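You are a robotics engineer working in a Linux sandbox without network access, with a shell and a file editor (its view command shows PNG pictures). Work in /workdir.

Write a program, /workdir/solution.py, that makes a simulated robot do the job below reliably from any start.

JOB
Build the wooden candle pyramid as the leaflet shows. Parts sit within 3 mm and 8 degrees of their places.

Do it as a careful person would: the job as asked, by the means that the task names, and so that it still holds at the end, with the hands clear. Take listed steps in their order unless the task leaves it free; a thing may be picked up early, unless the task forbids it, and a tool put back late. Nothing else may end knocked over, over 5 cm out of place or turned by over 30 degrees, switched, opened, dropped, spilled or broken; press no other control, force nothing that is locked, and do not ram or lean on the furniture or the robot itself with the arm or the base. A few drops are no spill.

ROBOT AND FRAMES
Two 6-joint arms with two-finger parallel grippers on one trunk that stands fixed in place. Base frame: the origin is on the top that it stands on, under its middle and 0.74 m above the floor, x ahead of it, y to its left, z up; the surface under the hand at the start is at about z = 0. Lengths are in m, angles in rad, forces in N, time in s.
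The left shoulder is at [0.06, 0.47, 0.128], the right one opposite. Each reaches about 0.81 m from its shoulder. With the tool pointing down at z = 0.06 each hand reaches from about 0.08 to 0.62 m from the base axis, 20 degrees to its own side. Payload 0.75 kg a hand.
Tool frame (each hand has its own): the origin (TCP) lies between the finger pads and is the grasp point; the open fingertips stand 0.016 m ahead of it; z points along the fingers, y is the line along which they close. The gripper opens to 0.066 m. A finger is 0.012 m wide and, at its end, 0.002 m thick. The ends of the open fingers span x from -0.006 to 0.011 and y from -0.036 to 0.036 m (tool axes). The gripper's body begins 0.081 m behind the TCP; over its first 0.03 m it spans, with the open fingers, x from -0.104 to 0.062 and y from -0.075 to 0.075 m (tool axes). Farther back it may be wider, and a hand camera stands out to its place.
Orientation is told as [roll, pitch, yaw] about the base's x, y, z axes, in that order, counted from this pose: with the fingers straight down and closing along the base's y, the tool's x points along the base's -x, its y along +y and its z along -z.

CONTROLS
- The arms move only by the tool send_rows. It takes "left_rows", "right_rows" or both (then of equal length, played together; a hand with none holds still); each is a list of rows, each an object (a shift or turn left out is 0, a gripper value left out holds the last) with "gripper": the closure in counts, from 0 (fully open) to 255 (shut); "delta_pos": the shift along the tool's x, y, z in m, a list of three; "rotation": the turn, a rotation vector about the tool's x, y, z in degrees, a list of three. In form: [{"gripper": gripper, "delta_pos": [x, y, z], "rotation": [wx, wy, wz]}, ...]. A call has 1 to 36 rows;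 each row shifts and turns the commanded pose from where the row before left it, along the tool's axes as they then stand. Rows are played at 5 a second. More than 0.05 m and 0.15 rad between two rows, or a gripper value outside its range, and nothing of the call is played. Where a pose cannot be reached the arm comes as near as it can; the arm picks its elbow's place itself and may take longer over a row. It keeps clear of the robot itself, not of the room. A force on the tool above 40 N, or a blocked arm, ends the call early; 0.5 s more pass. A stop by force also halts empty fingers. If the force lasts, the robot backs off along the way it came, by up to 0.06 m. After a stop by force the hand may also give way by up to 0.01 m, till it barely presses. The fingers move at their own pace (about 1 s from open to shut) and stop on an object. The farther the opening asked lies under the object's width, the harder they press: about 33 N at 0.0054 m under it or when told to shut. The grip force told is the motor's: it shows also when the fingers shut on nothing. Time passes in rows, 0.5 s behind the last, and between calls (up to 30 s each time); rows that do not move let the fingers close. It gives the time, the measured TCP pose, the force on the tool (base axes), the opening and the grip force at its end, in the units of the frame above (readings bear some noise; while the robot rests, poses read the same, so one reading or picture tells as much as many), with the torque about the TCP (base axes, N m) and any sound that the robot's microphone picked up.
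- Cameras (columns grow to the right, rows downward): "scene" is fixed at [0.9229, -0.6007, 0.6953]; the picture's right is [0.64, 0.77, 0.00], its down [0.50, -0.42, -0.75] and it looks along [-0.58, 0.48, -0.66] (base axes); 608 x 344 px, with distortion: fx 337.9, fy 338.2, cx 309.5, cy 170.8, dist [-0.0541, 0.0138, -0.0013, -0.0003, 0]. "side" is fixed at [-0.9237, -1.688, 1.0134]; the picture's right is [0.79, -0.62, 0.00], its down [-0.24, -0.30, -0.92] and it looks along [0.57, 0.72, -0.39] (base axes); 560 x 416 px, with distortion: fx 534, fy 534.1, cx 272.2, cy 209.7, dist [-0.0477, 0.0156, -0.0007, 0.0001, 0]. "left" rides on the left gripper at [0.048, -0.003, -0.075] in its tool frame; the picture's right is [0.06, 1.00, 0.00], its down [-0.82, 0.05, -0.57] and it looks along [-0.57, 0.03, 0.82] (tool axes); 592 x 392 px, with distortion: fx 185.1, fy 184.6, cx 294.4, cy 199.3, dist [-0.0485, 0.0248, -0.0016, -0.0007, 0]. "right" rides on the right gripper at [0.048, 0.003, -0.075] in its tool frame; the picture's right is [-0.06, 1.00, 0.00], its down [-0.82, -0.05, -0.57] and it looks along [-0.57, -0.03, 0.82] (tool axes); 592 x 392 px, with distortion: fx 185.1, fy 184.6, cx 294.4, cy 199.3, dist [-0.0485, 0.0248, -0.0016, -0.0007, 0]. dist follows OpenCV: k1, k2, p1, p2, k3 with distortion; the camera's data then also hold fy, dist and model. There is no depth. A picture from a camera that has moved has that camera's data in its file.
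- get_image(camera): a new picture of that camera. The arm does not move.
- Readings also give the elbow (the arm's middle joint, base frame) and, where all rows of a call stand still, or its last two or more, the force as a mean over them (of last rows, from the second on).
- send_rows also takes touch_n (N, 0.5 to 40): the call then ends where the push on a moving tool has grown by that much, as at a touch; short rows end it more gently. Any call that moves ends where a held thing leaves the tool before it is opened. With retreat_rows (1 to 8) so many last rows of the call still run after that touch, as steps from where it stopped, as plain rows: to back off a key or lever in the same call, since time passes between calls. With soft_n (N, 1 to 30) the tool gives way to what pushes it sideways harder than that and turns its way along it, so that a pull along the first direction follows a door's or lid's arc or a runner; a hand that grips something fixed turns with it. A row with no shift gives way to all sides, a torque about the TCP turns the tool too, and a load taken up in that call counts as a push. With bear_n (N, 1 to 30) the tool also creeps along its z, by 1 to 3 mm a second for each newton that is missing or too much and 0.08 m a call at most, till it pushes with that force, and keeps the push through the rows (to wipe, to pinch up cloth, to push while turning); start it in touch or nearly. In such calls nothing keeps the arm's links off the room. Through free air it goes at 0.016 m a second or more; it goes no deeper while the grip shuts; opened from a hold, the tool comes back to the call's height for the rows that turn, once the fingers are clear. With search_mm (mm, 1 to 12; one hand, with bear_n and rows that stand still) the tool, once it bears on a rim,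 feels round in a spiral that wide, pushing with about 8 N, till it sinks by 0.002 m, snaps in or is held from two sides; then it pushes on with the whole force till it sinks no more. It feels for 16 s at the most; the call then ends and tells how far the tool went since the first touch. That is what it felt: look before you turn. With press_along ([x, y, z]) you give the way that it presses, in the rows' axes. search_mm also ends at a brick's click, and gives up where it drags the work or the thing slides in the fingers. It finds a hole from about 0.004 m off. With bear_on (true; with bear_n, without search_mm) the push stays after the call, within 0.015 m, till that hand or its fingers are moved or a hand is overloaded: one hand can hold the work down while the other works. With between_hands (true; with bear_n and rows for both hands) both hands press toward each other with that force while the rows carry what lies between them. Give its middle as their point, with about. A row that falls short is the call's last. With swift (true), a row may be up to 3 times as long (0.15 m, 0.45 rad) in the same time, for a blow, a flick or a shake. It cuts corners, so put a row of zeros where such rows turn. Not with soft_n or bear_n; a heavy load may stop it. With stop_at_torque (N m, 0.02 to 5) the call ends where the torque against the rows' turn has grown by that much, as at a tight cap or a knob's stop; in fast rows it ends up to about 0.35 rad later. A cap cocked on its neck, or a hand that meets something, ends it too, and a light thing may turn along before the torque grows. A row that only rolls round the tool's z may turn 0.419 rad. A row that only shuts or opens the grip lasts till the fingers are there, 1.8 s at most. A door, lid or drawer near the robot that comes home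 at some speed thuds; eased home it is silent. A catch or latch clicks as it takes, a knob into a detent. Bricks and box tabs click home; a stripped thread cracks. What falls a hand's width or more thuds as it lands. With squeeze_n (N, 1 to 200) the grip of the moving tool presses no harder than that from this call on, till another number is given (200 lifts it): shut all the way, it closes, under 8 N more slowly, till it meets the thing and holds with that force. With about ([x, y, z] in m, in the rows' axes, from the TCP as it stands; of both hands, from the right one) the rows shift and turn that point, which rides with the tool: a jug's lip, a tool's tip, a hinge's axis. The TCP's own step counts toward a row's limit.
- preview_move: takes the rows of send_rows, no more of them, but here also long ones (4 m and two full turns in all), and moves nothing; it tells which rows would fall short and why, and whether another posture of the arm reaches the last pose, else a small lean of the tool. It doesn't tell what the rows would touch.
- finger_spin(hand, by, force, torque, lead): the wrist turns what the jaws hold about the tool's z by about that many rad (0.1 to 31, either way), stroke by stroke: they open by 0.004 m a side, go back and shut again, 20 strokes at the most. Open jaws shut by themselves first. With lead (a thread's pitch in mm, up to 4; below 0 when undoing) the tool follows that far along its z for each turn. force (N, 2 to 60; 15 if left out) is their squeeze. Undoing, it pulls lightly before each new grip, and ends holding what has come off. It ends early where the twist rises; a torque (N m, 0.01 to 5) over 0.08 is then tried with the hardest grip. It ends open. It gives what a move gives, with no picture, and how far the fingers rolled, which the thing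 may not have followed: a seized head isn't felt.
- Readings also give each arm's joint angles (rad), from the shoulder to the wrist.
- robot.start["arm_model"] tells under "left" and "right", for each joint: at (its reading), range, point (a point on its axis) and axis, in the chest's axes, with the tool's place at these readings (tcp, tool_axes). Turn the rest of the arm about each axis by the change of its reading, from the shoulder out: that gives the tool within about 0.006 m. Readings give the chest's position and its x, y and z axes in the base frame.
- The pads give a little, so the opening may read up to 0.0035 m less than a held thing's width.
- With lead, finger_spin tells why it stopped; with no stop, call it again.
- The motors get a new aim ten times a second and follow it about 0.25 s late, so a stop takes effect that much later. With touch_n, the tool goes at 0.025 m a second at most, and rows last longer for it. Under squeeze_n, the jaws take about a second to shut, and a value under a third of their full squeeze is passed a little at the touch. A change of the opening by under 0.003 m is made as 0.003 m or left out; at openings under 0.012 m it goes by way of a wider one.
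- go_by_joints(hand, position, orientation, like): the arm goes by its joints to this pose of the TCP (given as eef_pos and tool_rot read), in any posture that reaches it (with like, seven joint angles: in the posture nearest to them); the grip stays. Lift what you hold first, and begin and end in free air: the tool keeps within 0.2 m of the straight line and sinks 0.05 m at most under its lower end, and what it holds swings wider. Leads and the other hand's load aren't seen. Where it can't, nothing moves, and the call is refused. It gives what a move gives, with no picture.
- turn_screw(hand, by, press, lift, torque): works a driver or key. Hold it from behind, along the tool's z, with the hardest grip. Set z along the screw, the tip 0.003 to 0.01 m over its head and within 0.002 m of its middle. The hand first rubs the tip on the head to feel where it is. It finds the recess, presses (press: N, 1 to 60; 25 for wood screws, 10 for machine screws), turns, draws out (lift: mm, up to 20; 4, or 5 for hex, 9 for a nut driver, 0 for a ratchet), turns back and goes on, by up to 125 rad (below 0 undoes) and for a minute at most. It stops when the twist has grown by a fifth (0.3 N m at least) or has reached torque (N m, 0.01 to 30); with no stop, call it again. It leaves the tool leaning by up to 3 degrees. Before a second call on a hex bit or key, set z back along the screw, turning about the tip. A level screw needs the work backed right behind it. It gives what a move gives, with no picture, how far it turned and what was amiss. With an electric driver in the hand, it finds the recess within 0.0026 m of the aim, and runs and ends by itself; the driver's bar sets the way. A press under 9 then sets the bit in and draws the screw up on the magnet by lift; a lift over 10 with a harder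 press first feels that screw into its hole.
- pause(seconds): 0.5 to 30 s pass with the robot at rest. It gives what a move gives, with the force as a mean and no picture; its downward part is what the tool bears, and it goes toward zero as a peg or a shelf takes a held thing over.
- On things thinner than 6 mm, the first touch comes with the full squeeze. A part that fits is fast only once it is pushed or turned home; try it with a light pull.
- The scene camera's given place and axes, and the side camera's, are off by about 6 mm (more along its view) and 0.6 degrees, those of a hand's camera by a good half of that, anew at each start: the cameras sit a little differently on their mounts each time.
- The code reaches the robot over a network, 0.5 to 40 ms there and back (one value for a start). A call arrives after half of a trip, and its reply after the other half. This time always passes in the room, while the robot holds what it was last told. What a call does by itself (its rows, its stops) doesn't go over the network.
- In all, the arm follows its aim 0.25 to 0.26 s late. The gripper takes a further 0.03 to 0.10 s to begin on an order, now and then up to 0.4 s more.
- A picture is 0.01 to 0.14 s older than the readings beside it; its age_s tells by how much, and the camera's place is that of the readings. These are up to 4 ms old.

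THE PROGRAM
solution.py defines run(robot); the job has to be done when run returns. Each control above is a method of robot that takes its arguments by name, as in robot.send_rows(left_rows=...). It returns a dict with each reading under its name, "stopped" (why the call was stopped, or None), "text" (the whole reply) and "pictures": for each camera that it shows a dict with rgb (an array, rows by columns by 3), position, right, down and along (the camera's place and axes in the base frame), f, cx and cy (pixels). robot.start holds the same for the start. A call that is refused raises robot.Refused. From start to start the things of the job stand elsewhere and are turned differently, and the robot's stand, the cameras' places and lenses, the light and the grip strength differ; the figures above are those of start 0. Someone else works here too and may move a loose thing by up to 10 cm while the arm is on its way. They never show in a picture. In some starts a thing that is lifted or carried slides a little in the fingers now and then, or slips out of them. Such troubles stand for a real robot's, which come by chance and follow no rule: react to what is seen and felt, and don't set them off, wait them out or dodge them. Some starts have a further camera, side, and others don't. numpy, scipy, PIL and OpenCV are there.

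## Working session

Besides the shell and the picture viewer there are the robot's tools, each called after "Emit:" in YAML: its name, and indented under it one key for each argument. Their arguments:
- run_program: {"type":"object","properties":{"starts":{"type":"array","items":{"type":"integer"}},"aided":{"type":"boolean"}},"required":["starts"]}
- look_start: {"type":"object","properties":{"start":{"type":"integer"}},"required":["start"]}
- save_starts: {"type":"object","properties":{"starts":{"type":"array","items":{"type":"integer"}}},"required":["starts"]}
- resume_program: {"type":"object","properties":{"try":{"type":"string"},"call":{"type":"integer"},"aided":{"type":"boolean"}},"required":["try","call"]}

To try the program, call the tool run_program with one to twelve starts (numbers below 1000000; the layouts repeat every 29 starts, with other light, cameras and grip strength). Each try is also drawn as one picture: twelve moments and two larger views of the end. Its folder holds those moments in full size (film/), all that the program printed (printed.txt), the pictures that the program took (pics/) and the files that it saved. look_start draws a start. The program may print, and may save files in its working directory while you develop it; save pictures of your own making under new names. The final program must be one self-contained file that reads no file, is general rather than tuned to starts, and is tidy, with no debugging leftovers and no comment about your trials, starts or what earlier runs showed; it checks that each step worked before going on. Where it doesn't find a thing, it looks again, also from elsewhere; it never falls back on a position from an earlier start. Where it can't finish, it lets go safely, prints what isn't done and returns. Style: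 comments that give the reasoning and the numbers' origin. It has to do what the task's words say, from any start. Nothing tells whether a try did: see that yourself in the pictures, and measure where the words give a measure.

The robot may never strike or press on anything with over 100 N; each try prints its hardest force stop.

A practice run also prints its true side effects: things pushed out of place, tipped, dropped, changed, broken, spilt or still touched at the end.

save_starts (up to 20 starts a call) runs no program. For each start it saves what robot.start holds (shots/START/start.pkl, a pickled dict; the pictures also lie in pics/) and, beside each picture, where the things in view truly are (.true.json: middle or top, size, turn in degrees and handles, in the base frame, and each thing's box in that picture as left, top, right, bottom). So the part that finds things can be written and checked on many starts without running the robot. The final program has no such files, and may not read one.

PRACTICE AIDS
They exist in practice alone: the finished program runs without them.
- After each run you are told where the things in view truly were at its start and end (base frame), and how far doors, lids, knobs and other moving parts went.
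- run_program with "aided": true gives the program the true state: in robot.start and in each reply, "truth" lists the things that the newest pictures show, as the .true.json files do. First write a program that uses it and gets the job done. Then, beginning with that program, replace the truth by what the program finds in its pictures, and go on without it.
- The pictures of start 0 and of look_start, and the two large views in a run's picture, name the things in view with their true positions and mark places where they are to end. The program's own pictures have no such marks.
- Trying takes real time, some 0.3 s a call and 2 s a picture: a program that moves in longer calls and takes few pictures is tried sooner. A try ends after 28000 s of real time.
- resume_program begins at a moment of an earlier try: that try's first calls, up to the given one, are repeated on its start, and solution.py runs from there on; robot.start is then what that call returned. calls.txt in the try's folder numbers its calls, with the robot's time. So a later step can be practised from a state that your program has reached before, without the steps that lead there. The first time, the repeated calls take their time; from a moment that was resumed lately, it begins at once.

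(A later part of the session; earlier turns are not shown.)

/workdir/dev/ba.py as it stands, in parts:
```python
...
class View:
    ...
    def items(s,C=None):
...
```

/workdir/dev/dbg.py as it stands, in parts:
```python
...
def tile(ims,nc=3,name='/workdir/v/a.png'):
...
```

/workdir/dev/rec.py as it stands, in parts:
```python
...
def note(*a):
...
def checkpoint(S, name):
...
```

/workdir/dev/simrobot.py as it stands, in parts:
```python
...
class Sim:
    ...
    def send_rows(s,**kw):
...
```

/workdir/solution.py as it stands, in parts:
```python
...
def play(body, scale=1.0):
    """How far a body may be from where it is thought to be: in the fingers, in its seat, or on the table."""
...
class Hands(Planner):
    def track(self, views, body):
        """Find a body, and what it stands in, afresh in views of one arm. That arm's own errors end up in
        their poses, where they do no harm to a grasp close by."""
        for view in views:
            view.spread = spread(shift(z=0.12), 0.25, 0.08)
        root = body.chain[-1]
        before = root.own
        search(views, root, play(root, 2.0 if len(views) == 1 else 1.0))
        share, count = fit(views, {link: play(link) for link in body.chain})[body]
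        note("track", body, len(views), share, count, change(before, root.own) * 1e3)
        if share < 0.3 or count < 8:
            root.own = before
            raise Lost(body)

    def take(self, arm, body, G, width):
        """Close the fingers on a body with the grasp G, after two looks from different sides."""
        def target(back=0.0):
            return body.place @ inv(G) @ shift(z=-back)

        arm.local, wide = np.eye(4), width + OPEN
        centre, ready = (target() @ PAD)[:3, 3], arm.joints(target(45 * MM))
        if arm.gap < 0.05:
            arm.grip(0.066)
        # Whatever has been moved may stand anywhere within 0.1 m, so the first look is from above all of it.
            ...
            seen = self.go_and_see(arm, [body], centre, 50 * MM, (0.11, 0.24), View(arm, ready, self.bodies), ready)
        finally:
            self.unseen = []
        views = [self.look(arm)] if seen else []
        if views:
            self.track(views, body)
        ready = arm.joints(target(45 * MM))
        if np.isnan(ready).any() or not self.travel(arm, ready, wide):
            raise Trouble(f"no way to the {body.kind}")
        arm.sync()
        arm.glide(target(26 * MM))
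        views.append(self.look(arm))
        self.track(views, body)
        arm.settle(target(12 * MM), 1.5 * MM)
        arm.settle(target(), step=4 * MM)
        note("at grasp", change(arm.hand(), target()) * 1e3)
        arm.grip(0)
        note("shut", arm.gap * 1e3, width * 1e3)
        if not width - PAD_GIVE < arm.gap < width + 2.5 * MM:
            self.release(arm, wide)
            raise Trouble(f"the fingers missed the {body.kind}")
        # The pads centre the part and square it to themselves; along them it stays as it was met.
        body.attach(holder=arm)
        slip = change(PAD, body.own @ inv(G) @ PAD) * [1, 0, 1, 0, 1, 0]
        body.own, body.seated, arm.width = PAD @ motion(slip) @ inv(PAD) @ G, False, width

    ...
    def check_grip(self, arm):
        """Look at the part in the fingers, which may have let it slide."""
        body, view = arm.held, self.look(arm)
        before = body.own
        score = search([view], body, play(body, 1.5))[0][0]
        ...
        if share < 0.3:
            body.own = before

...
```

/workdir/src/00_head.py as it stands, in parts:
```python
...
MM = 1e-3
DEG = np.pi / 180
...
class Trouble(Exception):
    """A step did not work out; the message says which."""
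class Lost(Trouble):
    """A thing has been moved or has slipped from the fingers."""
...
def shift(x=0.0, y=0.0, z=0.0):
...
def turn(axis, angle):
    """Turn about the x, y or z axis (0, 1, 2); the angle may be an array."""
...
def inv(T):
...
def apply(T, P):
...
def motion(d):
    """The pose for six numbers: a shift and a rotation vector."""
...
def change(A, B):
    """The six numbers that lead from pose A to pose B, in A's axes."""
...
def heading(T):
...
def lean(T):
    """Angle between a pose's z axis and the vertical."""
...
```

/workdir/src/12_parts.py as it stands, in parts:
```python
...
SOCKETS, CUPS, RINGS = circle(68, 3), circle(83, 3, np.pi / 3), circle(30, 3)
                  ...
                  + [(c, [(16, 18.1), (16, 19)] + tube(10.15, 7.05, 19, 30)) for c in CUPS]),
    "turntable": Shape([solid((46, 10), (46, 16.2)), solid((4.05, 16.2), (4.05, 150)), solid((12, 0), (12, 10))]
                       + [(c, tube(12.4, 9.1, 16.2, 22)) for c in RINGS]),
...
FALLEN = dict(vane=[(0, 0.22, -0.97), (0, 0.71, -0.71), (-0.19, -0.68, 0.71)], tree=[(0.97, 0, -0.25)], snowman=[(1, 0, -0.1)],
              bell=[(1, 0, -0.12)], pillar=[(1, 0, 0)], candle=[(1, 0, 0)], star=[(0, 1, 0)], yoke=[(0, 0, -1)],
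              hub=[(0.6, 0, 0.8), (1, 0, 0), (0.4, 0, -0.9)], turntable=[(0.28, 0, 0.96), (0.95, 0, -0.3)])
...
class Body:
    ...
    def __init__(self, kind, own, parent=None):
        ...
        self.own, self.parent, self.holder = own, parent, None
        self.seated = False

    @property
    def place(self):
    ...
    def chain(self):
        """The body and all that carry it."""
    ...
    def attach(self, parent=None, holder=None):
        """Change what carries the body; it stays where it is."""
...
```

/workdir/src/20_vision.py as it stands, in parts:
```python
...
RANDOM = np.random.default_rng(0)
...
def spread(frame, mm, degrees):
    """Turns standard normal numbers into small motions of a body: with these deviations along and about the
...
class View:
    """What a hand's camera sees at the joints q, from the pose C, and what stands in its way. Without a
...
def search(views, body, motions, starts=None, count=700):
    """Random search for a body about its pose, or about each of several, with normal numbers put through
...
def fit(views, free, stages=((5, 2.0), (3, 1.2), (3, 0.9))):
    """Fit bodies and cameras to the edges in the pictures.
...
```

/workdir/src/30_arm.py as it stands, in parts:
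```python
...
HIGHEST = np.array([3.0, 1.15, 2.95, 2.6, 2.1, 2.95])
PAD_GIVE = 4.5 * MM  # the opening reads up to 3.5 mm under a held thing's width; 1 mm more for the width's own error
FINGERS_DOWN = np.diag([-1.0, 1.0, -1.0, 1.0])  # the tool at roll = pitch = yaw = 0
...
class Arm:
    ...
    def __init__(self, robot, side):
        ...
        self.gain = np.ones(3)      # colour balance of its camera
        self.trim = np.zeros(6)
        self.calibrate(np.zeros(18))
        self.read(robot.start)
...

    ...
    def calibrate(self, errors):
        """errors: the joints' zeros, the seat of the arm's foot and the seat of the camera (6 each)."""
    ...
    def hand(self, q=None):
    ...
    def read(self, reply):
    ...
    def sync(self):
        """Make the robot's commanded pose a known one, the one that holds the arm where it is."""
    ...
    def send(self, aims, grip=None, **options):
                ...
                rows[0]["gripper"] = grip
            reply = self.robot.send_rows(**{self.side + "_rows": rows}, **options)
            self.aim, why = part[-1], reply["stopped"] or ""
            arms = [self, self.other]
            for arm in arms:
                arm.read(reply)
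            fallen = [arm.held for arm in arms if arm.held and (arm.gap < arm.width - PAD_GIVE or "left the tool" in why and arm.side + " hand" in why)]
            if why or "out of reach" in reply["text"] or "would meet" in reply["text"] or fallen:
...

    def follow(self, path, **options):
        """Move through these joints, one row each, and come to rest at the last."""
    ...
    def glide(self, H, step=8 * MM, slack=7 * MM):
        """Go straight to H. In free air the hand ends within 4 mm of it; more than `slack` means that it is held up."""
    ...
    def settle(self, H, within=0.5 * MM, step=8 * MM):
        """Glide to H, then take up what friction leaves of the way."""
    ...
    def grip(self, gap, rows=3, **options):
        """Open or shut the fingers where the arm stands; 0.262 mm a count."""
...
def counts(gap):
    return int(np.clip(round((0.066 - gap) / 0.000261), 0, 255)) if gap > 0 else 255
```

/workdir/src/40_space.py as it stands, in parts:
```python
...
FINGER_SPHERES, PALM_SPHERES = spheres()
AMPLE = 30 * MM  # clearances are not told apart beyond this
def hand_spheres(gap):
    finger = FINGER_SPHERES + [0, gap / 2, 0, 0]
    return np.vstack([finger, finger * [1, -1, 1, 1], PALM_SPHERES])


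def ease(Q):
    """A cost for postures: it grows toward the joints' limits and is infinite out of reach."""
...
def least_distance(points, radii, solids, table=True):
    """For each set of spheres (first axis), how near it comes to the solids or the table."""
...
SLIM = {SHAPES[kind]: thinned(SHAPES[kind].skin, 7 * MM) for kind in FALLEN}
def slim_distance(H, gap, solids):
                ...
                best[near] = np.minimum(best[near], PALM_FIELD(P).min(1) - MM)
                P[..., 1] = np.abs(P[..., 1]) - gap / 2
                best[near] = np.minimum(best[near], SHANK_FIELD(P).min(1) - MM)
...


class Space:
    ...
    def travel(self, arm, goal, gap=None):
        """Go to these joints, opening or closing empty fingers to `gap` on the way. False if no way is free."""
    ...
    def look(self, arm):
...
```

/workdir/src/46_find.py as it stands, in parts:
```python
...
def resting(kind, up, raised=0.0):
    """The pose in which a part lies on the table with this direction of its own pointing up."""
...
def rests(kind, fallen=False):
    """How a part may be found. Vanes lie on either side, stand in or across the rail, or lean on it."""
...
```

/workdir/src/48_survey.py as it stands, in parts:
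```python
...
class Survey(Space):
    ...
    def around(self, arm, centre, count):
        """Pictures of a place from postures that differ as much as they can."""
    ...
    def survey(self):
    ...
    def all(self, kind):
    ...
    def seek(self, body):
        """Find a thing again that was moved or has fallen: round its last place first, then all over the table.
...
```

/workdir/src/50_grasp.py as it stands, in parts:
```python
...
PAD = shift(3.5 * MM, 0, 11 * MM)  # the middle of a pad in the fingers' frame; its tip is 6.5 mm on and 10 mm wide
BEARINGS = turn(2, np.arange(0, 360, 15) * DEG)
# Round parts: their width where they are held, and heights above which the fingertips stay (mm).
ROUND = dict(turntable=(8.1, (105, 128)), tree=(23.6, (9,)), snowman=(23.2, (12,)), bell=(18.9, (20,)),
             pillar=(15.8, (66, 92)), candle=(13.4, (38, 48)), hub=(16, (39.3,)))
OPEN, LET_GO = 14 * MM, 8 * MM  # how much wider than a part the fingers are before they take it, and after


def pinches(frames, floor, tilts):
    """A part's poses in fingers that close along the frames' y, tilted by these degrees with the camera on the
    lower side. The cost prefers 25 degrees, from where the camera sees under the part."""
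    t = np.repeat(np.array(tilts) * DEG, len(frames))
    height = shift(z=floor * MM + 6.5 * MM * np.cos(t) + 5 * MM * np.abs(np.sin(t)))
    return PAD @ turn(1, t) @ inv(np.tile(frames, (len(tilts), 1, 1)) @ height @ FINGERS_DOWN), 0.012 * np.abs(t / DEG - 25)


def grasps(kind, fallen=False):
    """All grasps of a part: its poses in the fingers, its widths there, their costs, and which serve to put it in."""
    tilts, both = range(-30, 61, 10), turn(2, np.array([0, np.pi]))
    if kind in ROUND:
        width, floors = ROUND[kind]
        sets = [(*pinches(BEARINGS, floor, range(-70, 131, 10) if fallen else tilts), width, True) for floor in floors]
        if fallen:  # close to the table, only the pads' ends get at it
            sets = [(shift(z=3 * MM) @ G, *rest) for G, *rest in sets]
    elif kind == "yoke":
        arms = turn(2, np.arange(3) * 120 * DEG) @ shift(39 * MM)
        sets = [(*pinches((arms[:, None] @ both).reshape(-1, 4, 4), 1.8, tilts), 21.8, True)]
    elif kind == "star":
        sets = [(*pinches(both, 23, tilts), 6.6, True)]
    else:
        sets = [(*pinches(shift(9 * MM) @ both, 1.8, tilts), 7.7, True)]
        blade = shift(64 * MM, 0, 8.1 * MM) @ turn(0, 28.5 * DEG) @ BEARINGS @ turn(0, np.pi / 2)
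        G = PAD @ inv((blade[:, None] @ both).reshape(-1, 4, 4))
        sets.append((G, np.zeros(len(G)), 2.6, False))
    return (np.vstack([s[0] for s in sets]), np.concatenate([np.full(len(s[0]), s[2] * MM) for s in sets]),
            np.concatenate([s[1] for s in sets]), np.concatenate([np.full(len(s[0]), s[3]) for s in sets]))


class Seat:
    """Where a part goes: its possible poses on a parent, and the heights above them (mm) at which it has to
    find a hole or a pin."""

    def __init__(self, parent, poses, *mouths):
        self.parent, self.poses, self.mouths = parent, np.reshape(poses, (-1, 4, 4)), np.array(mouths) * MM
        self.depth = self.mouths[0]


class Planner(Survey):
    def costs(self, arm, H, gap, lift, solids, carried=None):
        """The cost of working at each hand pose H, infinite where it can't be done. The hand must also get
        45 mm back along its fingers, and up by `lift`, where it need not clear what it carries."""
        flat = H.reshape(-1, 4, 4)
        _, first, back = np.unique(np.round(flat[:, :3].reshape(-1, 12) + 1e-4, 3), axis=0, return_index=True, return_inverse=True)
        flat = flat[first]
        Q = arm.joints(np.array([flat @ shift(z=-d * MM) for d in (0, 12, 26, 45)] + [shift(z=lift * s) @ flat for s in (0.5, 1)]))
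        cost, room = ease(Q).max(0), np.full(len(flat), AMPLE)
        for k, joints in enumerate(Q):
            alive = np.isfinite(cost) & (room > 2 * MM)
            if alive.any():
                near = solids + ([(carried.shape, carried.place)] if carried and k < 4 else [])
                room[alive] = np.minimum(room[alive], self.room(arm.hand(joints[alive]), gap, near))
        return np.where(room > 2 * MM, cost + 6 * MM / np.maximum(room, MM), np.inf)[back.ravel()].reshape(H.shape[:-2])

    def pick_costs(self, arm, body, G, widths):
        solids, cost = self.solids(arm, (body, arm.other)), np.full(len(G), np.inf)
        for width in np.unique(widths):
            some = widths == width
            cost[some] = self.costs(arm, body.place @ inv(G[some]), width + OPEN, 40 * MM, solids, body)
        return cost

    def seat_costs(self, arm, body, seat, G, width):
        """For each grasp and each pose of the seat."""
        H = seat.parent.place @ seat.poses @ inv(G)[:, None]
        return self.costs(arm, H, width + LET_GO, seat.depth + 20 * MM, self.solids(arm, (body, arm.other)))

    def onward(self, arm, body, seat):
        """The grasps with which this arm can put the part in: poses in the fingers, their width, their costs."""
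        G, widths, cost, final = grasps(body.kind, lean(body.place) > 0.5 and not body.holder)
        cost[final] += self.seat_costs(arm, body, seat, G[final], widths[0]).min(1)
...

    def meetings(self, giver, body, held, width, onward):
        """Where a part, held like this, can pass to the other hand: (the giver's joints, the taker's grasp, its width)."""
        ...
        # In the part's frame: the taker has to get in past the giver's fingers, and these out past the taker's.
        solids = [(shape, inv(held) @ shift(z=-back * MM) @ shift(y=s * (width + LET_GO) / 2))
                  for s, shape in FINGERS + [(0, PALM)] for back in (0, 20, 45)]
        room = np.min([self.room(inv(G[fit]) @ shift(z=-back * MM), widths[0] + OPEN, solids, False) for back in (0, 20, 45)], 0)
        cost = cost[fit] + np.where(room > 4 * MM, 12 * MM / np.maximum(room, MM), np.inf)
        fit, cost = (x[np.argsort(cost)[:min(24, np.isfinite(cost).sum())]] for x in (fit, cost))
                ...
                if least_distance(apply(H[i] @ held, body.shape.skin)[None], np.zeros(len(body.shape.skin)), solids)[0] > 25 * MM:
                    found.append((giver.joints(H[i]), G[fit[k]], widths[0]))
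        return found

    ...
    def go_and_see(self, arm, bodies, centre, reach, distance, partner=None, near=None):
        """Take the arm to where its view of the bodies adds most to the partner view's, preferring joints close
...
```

```bash
cd /workdir && python3 - <<'E'
def sub(p,a,b,n=1):
    s=open(p).read(); assert s.count(a)>=1,(p,a); open(p,'w').write(s.replace(a,b) if n==0 else s.replace(a,b,n))
def between(p,a,b,new):
    s=open(p).read(); i=s.index(a); j=s.index(b,i) if b else len(s); open(p,'w').write(s[:i]+new+s[j:])
# arm
sub('src/30_arm.py','PAD_GIVE = 4.5','WIDEST, EMPTY = 66 * MM, 0.6 * MM  # the fingers wide open, and shut on nothing (a blade reads 1.4 mm)\nPAD_GIVE = 4.5')
sub('src/30_arm.py','''            reply = self.robot.send_rows(**{self.side + "_rows": rows}, **options)
''','''            try:
                reply = self.robot.send_rows(**{self.side + "_rows": rows}, **options)
            except self.robot.Refused as refusal:
                self.sync()
                raise Trouble(f"the {self.side} arm refused: {refusal}")
''')
sub('src/30_arm.py','(arm.gap < arm.width - PAD_GIVE or "left','(arm.gap < EMPTY or "left')
sub('src/30_arm.py','round((0.066 - gap)','round((WIDEST - gap)')
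sub('src/30_arm.py','''        self.trim = np.zeros(6)
        self.calibrate(''','''        self.failures = []          # hand poses at which the present step has gone wrong
        self.trim = np.zeros(6)
        self.calibrate(''')
sub('src/12_parts.py','''        self.seated = False
''','''        self.seated = False
        self.excused = False  # it was missed at a glance and yet found in place: glances don't show it well
''')
sub('src/40_space.py','''    finger = FINGER_SPHERES + [0, gap / 2, 0, 0]''','''    finger = FINGER_SPHERES + [0, min(gap, WIDEST) / 2, 0, 0]''')
sub('src/40_space.py','P[..., 1] = np.abs(P[..., 1]) - gap / 2','P[..., 1] = np.abs(P[..., 1]) - min(gap, WIDEST) / 2')
# grasps
between('src/50_grasp.py','# Round parts: their width','class Seat','''OPEN, LET_GO = 14 * MM, 8 * MM  # how much wider than a part the fingers are before they take it, and after
TILTS, ANY_TILT = range(-30, 61, 10), range(-70, 131, 10)
# Where round parts are held: their width there, the height above which the fingertips stay (mm), and a cost.
# A part may slide by some millimetres on the way, so the shallow hold on the hub's collar comes last.
ROUND = dict(turntable=[(8.1, 105, 0), (8.1, 128, 0)], tree=[(23.6, 9, 0)], snowman=[(23.2, 12, 0)], bell=[(18.9, 20, 0)],
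             pillar=[(15.8, 66, 0), (15.8, 92, 0)], candle=[(13.4, 38, 0), (13.4, 48, 0.1)], hub=[(16, 39.3, 2.5)])
BOTH_WAYS = turn(2, np.array([0, np.pi]))


def pinches(frames, floor, tilts):
    """A part's poses in fingers that close along the frames' y, tilted by these degrees with the camera on the
    lower side. The cost prefers 25 degrees, from where the camera sees under the part."""
    frames = np.reshape(frames, (-1, 4, 4))
    t = np.repeat(np.array(tilts) * DEG, len(frames))
    height = shift(z=floor * MM + 6.5 * MM * np.cos(t) + 5 * MM * np.abs(np.sin(t)))
    return PAD @ turn(1, t) @ inv(np.tile(frames, (len(tilts), 1, 1)) @ height @ FINGERS_DOWN), 0.012 * np.abs(t / DEG - 25)


def flat_pinches(places):
    """A part's poses in fingers that close along the z of these frames, from all sides."""
    G = PAD @ inv((np.reshape(places, (-1, 1, 4, 4)) @ BEARINGS @ turn(0, np.pi / 2)).reshape(-1, 1, 4, 4) @ BOTH_WAYS)
    return G.reshape(-1, 4, 4), np.zeros(G.size // 16)


def grasps(kind, fallen=False):
    """All grasps of a part: its poses in the fingers, its widths there, their costs, and which serve to put it in."""
    sets = []

    def add(pinched, width, extra=0.0, final=True, shallower=0.0):
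        G, cost = pinched
        sets.append((shift(z=shallower * MM) @ G, np.full(len(G), width * MM), cost + extra, np.full(len(G), final)))

    for width, floor, extra in ROUND.get(kind, ()):
        add(pinches(BEARINGS, floor, ANY_TILT if fallen else TILTS), width, extra)
        if fallen and kind != "hub":  # close to the table, only the pads' ends get at it
            add(pinches(BEARINGS, floor, ANY_TILT), width, extra + 0.3, shallower=3.5)
    if kind == "hub":
        # Its disc leaves the open fingers 2 mm a side. Well tilted, they slide past it and can't lift it by chance.
        add(pinches(BEARINGS, 18.5, (40, 50, 60)), 62, -1.2)
        if fallen:
            add(pinches(BEARINGS, 18.5, range(70, 291, 15)), 62, final=False)
            add(pinches(BEARINGS @ turn(0, np.pi), -14, ANY_TILT), 18, final=False)
            add(flat_pinches(BEARINGS[::2] @ shift(24 * MM, 0, 27 * MM)), 22, final=False)
    elif kind == "yoke":
        for out, extra in ((30, 0), (39, 0.3)):  # nearer its middle, its weight turns it less in the fingers
            arms = turn(2, np.arange(3) * 120 * DEG)[:, None] @ shift(out * MM) @ BOTH_WAYS
            add(pinches(arms, 1.8, TILTS), 21.8, extra)
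        if fallen:
            add(pinches(arms @ shift(20 * MM) @ turn(0, np.pi), -11, TILTS), 21.8, final=False)
    elif kind == "star":
        add(pinches(BOTH_WAYS, 23, TILTS), 6.6)
        if fallen:
            add(pinches(BEARINGS[::6], 2, range(70, 111, 10)), 7.4, final=False, shallower=4.3)
    elif kind == "vane":
        add(pinches(shift(9 * MM) @ BOTH_WAYS, 1.8, TILTS), 7.7)
        add(flat_pinches(shift(64 * MM, 0, 8.1 * MM) @ turn(0, 28.5 * DEG)), 2.6, final=False)
        add(pinches(shift(15 * MM, 0, 7 * MM) @ turn(0, np.array([-0.5, 0.5]) * np.pi)[:, None] @ BOTH_WAYS, -2.5, TILTS), 14, 1.5, False)
    return [np.concatenate(column) for column in zip(*sets)]


''')
between('src/50_grasp.py','class Seat','    def meetings','''class Seat:
    """Where a part goes: its possible poses on a parent, and the heights above them (mm) at which it has to
    find a hole or a pin."""

    def __init__(self, parent, poses, *mouths):
        self.parent, self.poses, self.mouths = parent, np.reshape(poses, (-1, 4, 4)), np.array(mouths) * MM
        self.depth = self.mouths[0]


class Planner(Survey):
    def costs(self, arm, H, gap, lift, solids, carried=None):
        """The cost of working at each hand pose H, infinite where it can't be done. The hand must also get
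        45 mm back along its fingers, and up by `lift`, where it need not clear what it carries."""
        flat = H.reshape(-1, 4, 4)
        _, first, back = np.unique(np.round(flat[:, :3].reshape(-1, 12) + 1e-4, 3), axis=0, return_index=True, return_inverse=True)
        flat = flat[first]
        Q = arm.joints(np.array([flat @ shift(z=-d * MM) for d in (0, 12, 26, 45)] + [shift(z=lift * s) @ flat for s in (0.5, 1)]))
        cost, room = ease(Q).max(0), np.full(len(flat), AMPLE)
        for k, joints in enumerate(Q):
            alive = np.isfinite(cost) & (room > 2 * MM)
            if alive.any():
                near = solids + ([(carried.shape, carried.place)] if carried and k < 4 else [])
                room[alive] = np.minimum(room[alive], self.room(arm.hand(joints[alive]), gap, near))
        for failure in arm.failures:
            cost += 1.5 * np.exp(-((change(failure, flat) / ([0.05] * 3 + [0.5] * 3)) ** 2).sum(1))
        return np.where(room > 2 * MM, cost + 6 * MM / np.maximum(room, MM), np.inf)[back.ravel()].reshape(H.shape[:-2])

    def pick_costs(self, arm, body, G, widths):
        solids, cost = self.solids(arm, (body, arm.other)), np.full(len(G), np.inf)
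        for width in np.unique(widths):
            some = widths == width
            cost[some] = self.costs(arm, body.place @ inv(G[some]), width + OPEN, 40 * MM, solids, body)
        return cost

    def seat_costs(self, arm, body, seat, G, width):
        """For each grasp and each pose of the seat."""
        H = seat.parent.place @ seat.poses @ inv(G)[:, None]
        return self.costs(arm, H, width + LET_GO, seat.depth + 20 * MM, self.solids(arm, (body, arm.other)))

    def onward(self, arm, body, seat, limit):
        """All grasps of the part, their widths, and the costs of putting it in with each, up to a limit."""
        G, widths, cost, final = grasps(body.kind, lean(body.place) > 0.5 and not body.holder)
        there = np.full(len(G), np.inf)
        for width in np.unique(widths[final]):
            some = final & (widths == width)
            there[some] = self.seat_costs(arm, body, seat, G[some], width).min(1)
        return G, widths, np.where(there < limit, cost + there, np.inf)

    def picks(self, body):
        """All ways to pick a part: for each arm the costs of its grasps."""
        G, widths, cost, _ = grasps(body.kind, lean(body.place) > 0.5)
        return G, widths, cost, {arm: self.pick_costs(arm, body, G, widths) for arm in self.arms}

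    def choose(self, body, seat, limit=np.inf):
        """The best way to pick a part for a seat, as (arm, pose in the fingers, width), or None. It changes
        hands on the way only if it must."""
        G, widths, own, picks = self.picks(body)
        onward = {arm: self.onward(arm, body, seat, limit) for arm in self.arms}
        for direct in (True, False):
            ways = sorted((cost, k, arm.side) for arm in self.arms if direct or np.isfinite(onward[arm.other][2]).any()
                          for k, cost in enumerate(picks[arm] + (onward[arm][2] if direct else own)) if np.isfinite(cost))
            for _, k, side in ways[:12] + ways[12::1 + len(ways) // 25]:
                arm = self.arms[side == "right"]
                if direct or self.meetings(arm, body, G[k], widths[k], onward[arm.other]):
                    return arm, G[k], widths[k]
        return None

''')
sub('src/50_grasp.py','''        room = np.min([self.room(inv(G[fit]) @ shift(z=-back * MM), widths[0] + OPEN, solids, False) for back in (0, 20, 45)], 0)
''','''        room = np.zeros(len(fit))
        for same in np.unique(widths[fit]):
            some = widths[fit] == same
            room[some] = np.min([self.room(inv(G[fit[some]]) @ shift(z=-back * MM), same + OPEN, solids, False) for back in (0, 20, 45)], 0)
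''')
sub('src/50_grasp.py','shift(y=s * (width + LET_GO) / 2))','shift(y=s * min(width + LET_GO, WIDEST) / 2))')
sub('src/50_grasp.py','G[fit[k]], widths[0]))','G[fit[k]], widths[fit[k]]))')
E
cat > src/55_take.py <<'E'


# ---------------------------------------------------------------------------- taking a part

class Hands(Planner):
    def track(self, views, body):
        """Find a body, and what it stands in, afresh in views of one arm. That arm's own errors end up in
        their poses, where they do no harm to a grasp close by."""
        for view in views:
            view.spread = spread(shift(z=0.12), 0.25, 0.08)
        root = body.chain[-1]
        before = root.own
        search(views, root, play(root, 2.0 if len(views) == 1 else 1.0))
        share, count = fit(views, {link: play(link) for link in body.chain})[body]
        note("track", body, len(views), share, count, change(before, root.own) * 1e3)
        if share < SEEN and count > 8:
            root.own = before
            raise Lost(body)

    def take(self, arm, body, G, width, aloft=False):
        """Close the fingers on a body with the grasp G, after two looks from different sides."""
        def target(back=0.0):
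            return body.place @ inv(G) @ shift(z=-back)

        arm.local, wide = np.eye(4), width + OPEN
        arm.failures.append(target())  # until it has worked
        centre, ready = (target() @ PAD)[:3, 3], arm.joints(target(45 * MM))
        if arm.gap < 0.05:
            arm.grip(WIDEST)
        if not aloft and body.chain[-1] is not self.base:
            # Whatever has been moved may stand anywhere within 0.1 m, so the first look is from above all of it.
            self.unseen = [drum(centre, 130, apply(body.place, body.shape.corners)[:, 2].max())]
        try:
            seen = self.go_and_see(arm, [body], centre, 50 * MM, (0.11, 0.24), View(arm, ready, self.bodies), ready)
        finally:
            self.unseen = []
        views = [self.look(arm)] if seen else []
        if views:
            self.track(views, body)
            self.audit(views, 0.3)
        if not self.travel(arm, arm.joints(target(45 * MM)), wide):
            raise Trouble(f"no way to the {body.kind}")
        arm.sync()
        arm.glide(target(26 * MM))
        views.append(self.look(arm))
        self.track(views[-1:], body) if not seen else self.track(views, body)
        try:
            arm.settle(target(12 * MM), 1.5 * MM)
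            arm.settle(target(), step=4 * MM)
            note("at grasp", change(arm.hand(), target()) * 1e3)
            arm.grip(0)
            note("shut", arm.gap * 1e3, width * 1e3)
            if not max(width - PAD_GIVE, EMPTY) < arm.gap < width + 2.5 * MM:
                raise Trouble(f"the fingers missed the {body.kind}")
        except Trouble:
            self.release(arm, wide)
            raise
        # The pads centre the part and square it to themselves; along them it stays as it was met.
        body.attach(holder=arm)
        slip = change(PAD, body.own @ inv(G) @ PAD) * [1, 0, 1, 0, 1, 0]
        body.own, body.seated, arm.width = PAD @ motion(slip) @ inv(PAD) @ G, False, width
        arm.failures.pop()

    def release(self, arm, gap):
        """Open the fingers and draw them back along themselves, as far as the arm can."""
        arm.grip(gap)
        H = arm.hand() @ shift(z=-np.array([45, 30, 15]) * MM)
        for back in H[np.isfinite(arm.joints(H)).all(1)][:1]:
            arm.glide(back, 6 * MM)

    def check_grip(self, arm):
        """Look at the part in the fingers, which may have let it slide."""
        body = arm.held
        before = body.own
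        share, count = refit([self.look(arm)], {body: play(body, 1.5)}, body)[body]
        note("grip", body, share, count, change(PAD, body.own @ inv(before) @ PAD) * 1e3)
        if share < SEEN:
            body.own = before

    def pick(self, body, arm, G, width):
        note("pick", body, arm.side, lean(G @ FINGERS_DOWN) / DEG, (inv(G) @ PAD)[:3, 3] * 1e3, width * 1e3)
        self.rest(arm.other)
        self.take(arm, body, G, width)
        arm.glide(shift(z=18 * MM) @ arm.hand(), 4 * MM)
        arm.glide(shift(z=22 * MM) @ arm.hand())
        self.check_grip(arm)

    def hand_over(self, body, seat):
        """Pass a part to the other hand, so that it suits the seat. False if there is no way."""
        giver, taker = body.holder, body.holder.other
        self.rest(taker)
        meetings = self.meetings(giver, body, body.own, giver.width, self.onward(taker, body, seat, np.inf))
        meeting = next((m for m in meetings if self.travel(giver, m[0])), None)
        if meeting is None:
            return False
        note("meet", giver.hand()[:3, 3], lean(meeting[1] @ FINGERS_DOWN) / DEG)
        self.check_grip(giver)
        body.attach()
        try:
            self.take(taker, body, *meeting[1:], aloft=True)
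        finally:
            if not body.holder and giver.gap > EMPTY:
                body.attach(holder=giver)
        self.release(giver, giver.width + LET_GO)
        self.rest(giver)
        self.check_grip(taker)
        return True

    def put_down(self, arm):
        """Set what the arm holds down on the bare table, upright if it can stand and the arm can do that."""
        body, count = arm.held, 600
        self.rest(arm.other)
        arm.local, solids = np.eye(4), self.solids(arm, (body, arm.other))
        for rest in rests(body.kind)[:2] * (body.kind != "star") + [resting(body.kind, up) for up in FALLEN[body.kind]]:
            spots = RANDOM.uniform((0.1, -0.3), (0.42, 0.3), (count, 2))
            T = shift(*spots.T, 0.5 * MM) @ turn(2, RANDOM.uniform(-np.pi, np.pi, count)) @ rest
            H, skin = T @ inv(body.own), SLIM[body.shape]
            cost = self.costs(arm, H, arm.width + LET_GO, 40 * MM, solids)
            cost[least_distance(apply(T, skin), np.full(len(skin), 25 * MM), solids, False) < 4 * MM] = np.inf
            for k in np.argsort(cost)[:min(4, np.isfinite(cost).sum())]:
                if self.travel(arm, arm.joints(shift(z=40 * MM) @ H[k])):
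                    arm.sync()
                    arm.settle(H[k], MM, 4 * MM)
                    body.attach()
                    return self.release(arm, arm.width + LET_GO)
        raise Trouble(f"there is no place to put the {body.kind} down")

    def turn_wheel(self, wheel, angle):
        """Turn the turntable by its spindle, or the hub by one of its vanes. False if no hand can."""
        handles = [body for body in self.all("vane") if body.parent is wheel] or [wheel]
        start, ways = wheel.own, []
        for arm, handle in ((arm, handle) for arm in self.arms if not arm.held for handle in handles):
            G, widths, cost, final = grasps(handle.kind)
            along = []
            for share in np.linspace(0, 1, 5):
                wheel.own = start @ turn(2, share * angle)
                along.append(self.pick_costs(arm, handle, G[final], widths[final]))
            total = cost[final] + np.max(along, 0)
            ways.append((total.min(), arm, handle, G[final][total.argmin()], widths[final][total.argmin()]))
        wheel.own = start
        cost, arm, handle, G, width = min(ways, key=lambda way: way[0])
        if np.isinf(cost):
            return False
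        note("turn", wheel, angle / DEG, arm.side, cost)
        self.rest(arm.other)
        parent = handle.parent
        self.take(arm, handle, G, width)
        handle.attach(parent=parent)
        handle.seated, axis, H = True, wheel.place, arm.hand()
        try:
            arc = arm.joints(axis @ turn(2, np.linspace(0, angle, 3 + int(abs(angle) / (3 * DEG))))[1:] @ inv(axis) @ H)
            arm.follow(arc[np.isfinite(arc).all(1).cumprod() > 0])
            arm.glide(arm.hand())
        finally:
            wheel.own = wheel.own @ turn(2, heading(inv(axis) @ arm.hand() @ inv(H) @ axis))
            self.release(arm, width + LET_GO)
        self.track([self.look(arm)], handle)
        return True
E
cat > src/60_put.py <<'E'


# ---------------------------------------------------------------------------- putting a part in

class Insertion:
    """Brings a held part down into its seat, with the other arm's camera as a second eye."""

    def __init__(self, space, body, seat, goal):
        self.space, self.body, self.seat, self.goal = space, body, seat, goal
        self.arm, self.eyes = body.holder, [body.holder]

    def above(self, height):
        """The hand's pose with the part this high over its place."""
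        return self.seat.parent.place @ self.goal @ shift(z=height) @ inv(self.body.own)

    def offset(self):
        return change(self.seat.parent.place @ self.goal, self.body.place)

    def height(self):
        return self.offset()[2]

    def call_helper(self):
        helper = self.arm.other
        if helper.gap < 0.05:
            helper.grip(WIDEST)
        mouth = (self.seat.parent.place @ self.goal @ shift(z=self.seat.mouths[-1]))[:3, 3]
        reach = 100 * MM if self.body.kind in ("yoke", "turntable") else 35 * MM
        own = View(self.arm, self.arm.q, self.space.bodies)
        if any(self.space.go_and_see(helper, [self.body, self.seat.parent], mouth, reach, far, own) for far in ((0.11, 0.2), (0.2, 0.32))):
            self.eyes.append(helper)

    def sight(self, afresh=False):
        """Measure the part against its seat, and see that both are there."""
        body, parent = self.body, self.seat.parent
        views = [self.space.look(arm) for arm in self.eyes]
        views[-1].mate = views[0]
        for view in views:
            view.C = view.arm.local @ view.expected
        before = body.own, parent.place
        # The parts that sit on the parent show its turn better than it does itself.
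        riders = [b for b in self.space.bodies if b.parent is parent and b.seated and parent is not self.space.base]
        found = refit(views, {link: play(link) for link in parent.chain + riders + [body]}, body, afresh)
        note("sight", " ".join("%s %.2f/%d" % (b.kind[:3], s, n) for b, (s, n) in found.items() if b not in riders), "grip", change(before[0], body.own) * 1e3, "parent", change(before[1], parent.place) * 1e3, "\n          offset", self.offset() * 1e3)
        for link in (parent, body):
            if found[link][0] < SEEN and found[link][1] > 20:
                raise Lost(link)
        for view in views:
            view.arm.local = view.C @ inv(view.expected)

    def wiggle(self, height, radius):
        """Two circles at this height, widening to the radius."""
        k = np.arange(1, 18)
        r = radius * np.minimum(k / 10, 1) * (k < 17)
        path = self.arm.joints(shift(r * np.cos(k * np.pi / 4), r * np.sin(k * np.pi / 4)) @ self.above(height))
        if np.isfinite(path).all():
            self.arm.follow(path)

    def lower(self, mouth, end, radius):
        """Feel the part past a mouth and down to a height. The arm is its own spring, of about 3.5 N a mm: an aim
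        2.5 mm under the touch presses lightly, and circling then finds a hole that was just missed."""
        stuck = 0
        while self.height() > end + 0.8 * MM and stuck < 2:
            height = self.height()
            aim = min(height, mouth) - 2.5 * MM if height > mouth - MM else max(height - 5 * MM, end - 1.5 * MM)
            self.arm.glide(self.above(aim), 1.7 * MM, 12 * MM)
            note("down", aim * 1e3, self.offset() * 1e3, self.arm.force)
            if self.height() > max(aim + 1.8 * MM, end + 0.8 * MM):
                self.wiggle(self.height() - 2.2 * MM, radius + stuck * 0.9 * MM)
                note("wiggled", self.offset() * 1e3, self.arm.force)
            stuck = stuck + 1 if self.height() > min(height, mouth) - MM else 0

    def enter(self, mouth, end):
        """Try afresh from above the mouth until the part is down. The arm scatters by about 0.7 mm with each
        move, which is more than most holes allow, so a try may fail by chance."""
        for attempt in range(6):
            self.arm.settle(self.above(mouth + 3 * MM), 0.7 * MM, 3 * MM)
            self.sight(attempt > 0)
            for _ in range(2):
                self.lower(mouth, end, (1.4 + 0.2 * attempt) * MM)
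                self.sight()
                if self.height() < end + 1.5 * MM:
                    return
                if self.height() > mouth - 2 * MM:
                    break
            self.arm.glide(self.above(mouth + 7 * MM), 3 * MM)
            self.arm.sync()
        raise Trouble(f"the {self.body.kind} won't go in")

    def withdraw(self):
        if self.body.holder:
            self.arm.glide(shift(z=np.clip(self.seat.depth + 20 * MM - self.height(), 0, 0.07)) @ self.arm.hand(), 4 * MM)

    def run(self):
        arm, body, mouths = self.arm, self.body, self.seat.mouths
        arm.sync()
        self.space.check_grip(arm)
        arm.glide(self.above(mouths[0] + 11 * MM), 5 * MM)
        self.call_helper()
        self.sight(True)
        for mouth, end in zip(mouths, [*(mouths[1:] + 5 * MM), 0]):
            self.enter(mouth, end)
        arm.glide(arm.hand())  # takes the spring out of the arm, or it would jump as it lets go
        body.attach(parent=self.seat.parent)
        self.space.release(arm, arm.width + LET_GO)
        self.sight(True)
        # The task allows 3 mm and 8 degrees; the rest is left to the measure's own error.
        miss = self.offset()
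        note("SEATED", body, miss * 1e3)
        if np.hypot(*miss[:2]) > 2.7 * MM or abs(miss[2]) > 2.2 * MM or np.linalg.norm(miss[3:6 if body.kind in KEYED else 5]) > 6.5 * DEG:
            raise Trouble(f"the {body.kind} sits badly")
        body.own, body.seated = self.goal @ turn(2, miss[5]), True


KEYED = ("yoke", "vane", "star")  # the parts whose turn about the vertical matters


class Fitter(Hands):
    def insert(self, body, seat):
        """Put a held part into the seat. False if it is not held so that it can get there."""
        arm = body.holder
        arm.local = np.eye(4)
        cost = self.seat_costs(arm, body, seat, body.own[None], arm.width)[0]
        if np.isinf(cost).all() or arm.width < 3 * MM:  # by its blade, a vane can't be guided
            return False
        self.rest(arm.other)
        self.audit([self.look(arm.other)], 0.6, [self.base])
        for k in np.argsort(cost)[:min(5, np.isfinite(cost).sum())]:
            insertion = Insertion(self, body, seat, seat.poses[k])
            if self.travel(arm, arm.joints(insertion.above(seat.depth + 20 * MM))):
                note("insert", body, arm.side, cost[k], arm.q)
                arm.failures.append(insertion.above(0))
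                try:
                    insertion.run()
                except Trouble:
                    insertion.withdraw()
                    raise
                return True
        return False
E
cat > src/70_job.py <<'E'


# ---------------------------------------------------------------------------- the job

FIGURES = ["bell", "tree", "snowman"]  # counter-clockwise from above, as the leaflet has them
STEPS = [["turntable"], FIGURES, ["pillar"], ["candle"], ["yoke"], ["hub"], ["vane"], ["star"]]  # the leaflet's order


def bearing(T, point):
    """The direction of a point about the z axis of the pose T."""
    return np.arctan2(*apply(inv(T), point)[..., 1::-1].T)


class Job(Fitter):
    def seats(self, kind):
        """The free seats for parts of a kind. Heights and depths (mm) are those of the parts' solids."""
        base, (turntable,), (hub,) = self.base, self.all("turntable"), self.all("hub")

        def free(T):
            return all(np.linalg.norm(T[:3, 3] - body.own[:3, 3]) > 8 * MM for body in self.all(kind) if body.seated)

        if kind == "turntable":  # with a ring toward the figures' arm, so that it gets at all three
            toward = bearing(base.place, self.nearest(self.all("bell")[0]).shoulder)
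            return [Seat(base, shift(z=18.1 * MM) @ turn(2, toward + np.add.outer([0, 120, 240], [-8, 0, 8]) * DEG), 7.5)]
        if kind in FIGURES:
            return [Seat(turntable, shift(*RINGS[FIGURES.index(kind)] * MM, 16.2 * MM) @ BEARINGS, 5.8)]
        if kind == "pillar":
            return [Seat(base, T @ BEARINGS, 12.8) for T in filter(free, shift(*SOCKETS.T * MM, 18.2 * MM))]
        if kind == "candle":
            return [Seat(base, T @ BEARINGS, 11) for T in filter(free, shift(*CUPS.T * MM, 19 * MM))]
        if kind == "yoke":  # first over the spindle, then over the pillars' pegs
            return [Seat(base, shift(z=124.2 * MM) @ turn(2, np.arange(3) * 120 * DEG), 43.9, 16)]
        if kind == "hub":
            return [Seat(turntable, shift(z=134 * MM) @ BEARINGS, 16)]
        if kind == "vane":
            return [Seat(hub, list(filter(free, BEARINGS[::4] @ shift(21 * MM, 0, 38 * MM))), 18)]
        return [Seat(hub, shift(z=38.1 * MM) @ BEARINGS[::4], 10)]

    def nearest(self, body):
        return min(self.arms, key=lambda arm: np.linalg.norm(arm.shoulder - body.place[:3, 3]))

    def loose(self):
        """The parts of the leaflet's first step that isn't done."""
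        steps = ([body for body in self.bodies if body.kind in kinds and not body.seated] for kinds in STEPS)
        return next(filter(None, steps), [])

    def face(self, body, seat):
        """Turn a seat on the turntable or in the hub toward the arm that will fill it. False if that is no help."""
        if body.kind not in FIGURES + ["vane"]:
            return False
        arm = body.holder or self.nearest(body)
        if body.kind == "vane" and not (body.holder and arm.width > 5 * MM):
            arm = arm.other
        angles = bearing(seat.parent.place, arm.shoulder) - bearing(np.eye(4), seat.poses[:, :3, 3])
        angle = min((angles + np.pi) % (2 * np.pi) - np.pi, key=abs)
        return abs(angle) > 35 * DEG and any(self.turn_wheel(seat.parent, np.clip(angle, -most * DEG, most * DEG)) for most in (75, 50, 30))

    def take_next(self, loose):
        """Pick one of the loose parts. Returns it with its seat, or None if the way had to be prepared first."""
        # Far seats first, since the hand reaches over the near ones; parts that lie on others first, too.
        pairs = [(body, seat) for body in loose for seat in self.seats(body.kind)]
        pairs.sort(key=lambda pair: (-round(np.linalg.norm(self.nearest(pair[0]).shoulder - (pair[1].parent.place @ pair[1].poses[0])[:3, 3]), 3)
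                                     * (pair[0].kind != "vane"), -round(apply(pair[0].place, pair[0].shape.middle)[2], 2)))
        for limit in (EASY, np.inf) if loose[0].kind == "vane" else (np.inf,):
            for body, seat in pairs:
                way = self.choose(body, seat, limit)
                if way:
                    self.pick(body, *way)
                    return body, [seat]
            if self.face(*pairs[0]):
                return None
        # No grasp leads to a seat from where the parts lie, so one is laid down anew.
        for body in loose:
            G, widths, own, picks = self.picks(body)
            arm = min(self.arms, key=lambda arm: (picks[arm] + own).min())
            k = (picks[arm] + own).argmin()
            if np.isfinite(picks[arm][k]):
                self.pick(body, arm, G[k], widths[k])
                return self.put_down(arm)
        raise Lost(loose[0])

    def step(self):
        """Bring one more part into its place, or else get nearer to that."""
        loose = self.loose()
        for arm in self.arms:
            if arm.held and (arm.held not in loose or len(arm.failures) > 2):
                self.put_down(arm)
        held = [(body, self.seats(body.kind)) for body in loose if body.holder]
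        body, seats = held[0] if held else self.take_next(loose) or (None, [])
        if any(self.insert(body, seat) for seat in seats):
            return
        for seat in seats:
            if self.hand_over(body, seat):
                self.insert(body, seat)
                return
        if seats and not self.face(body, seats[0]):
            self.put_down(body.holder)

    def inspect(self):
        """Look the pyramid over from both sides."""
        for arm in self.arms:
            self.rest(arm.other)
            views = self.around(arm, self.base.place[:3, 3] + [0, 0, 0.12], 3)
            self.audit(views, 0.5, [body for body in self.bodies if body.seated], True)

    def build(self):
        """Work through the leaflet. Each part gets up to ten goes, whatever comes between."""
        lost, goes, most = None, 0, 0
        while goes < 10:
            done = sum(body.seated for body in self.bodies)
            if done > most:
                most, goes = done, 0
                for arm in self.arms:
                    arm.failures.clear()
                checkpoint(self, done)
            goes += 1
            try:
                if lost:
                    self.seek(lost)
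                    lost = None
                if not self.loose():
                    return self.inspect()
                self.step()
            except Trouble as trouble:
                note("TROUBLE", trouble)
                if isinstance(trouble, Lost) and not trouble.body.holder:
                    lost = trouble.body
                latest = trouble
        raise Trouble(f"ten goes brought no progress")

    def finish(self):
        """Let go of everything and take the hands clear."""
        for task in (self.put_down, self.rest):
            for arm in self.arms:
                if arm.held or task == self.rest:
                    try:
                        task(arm)
                    except Trouble as trouble:
                        print(f"Could not clear the {arm.side} hand: {trouble}.")


def run(robot):
    job = Job(robot)
    try:
        job.survey()
        job.build()
        print("The pyramid is built.")
    except Trouble as trouble:
        missing = [body.kind for body in job.bodies if any(body.kind in kinds for kinds in STEPS) and not body.seated]
        print(f"Stopped: {trouble}. Not in place: {', '.join(missing) or 'all parts' * (not job.base)}.")
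    finally:
        job.finish()
E
```

```text
(no output)
```

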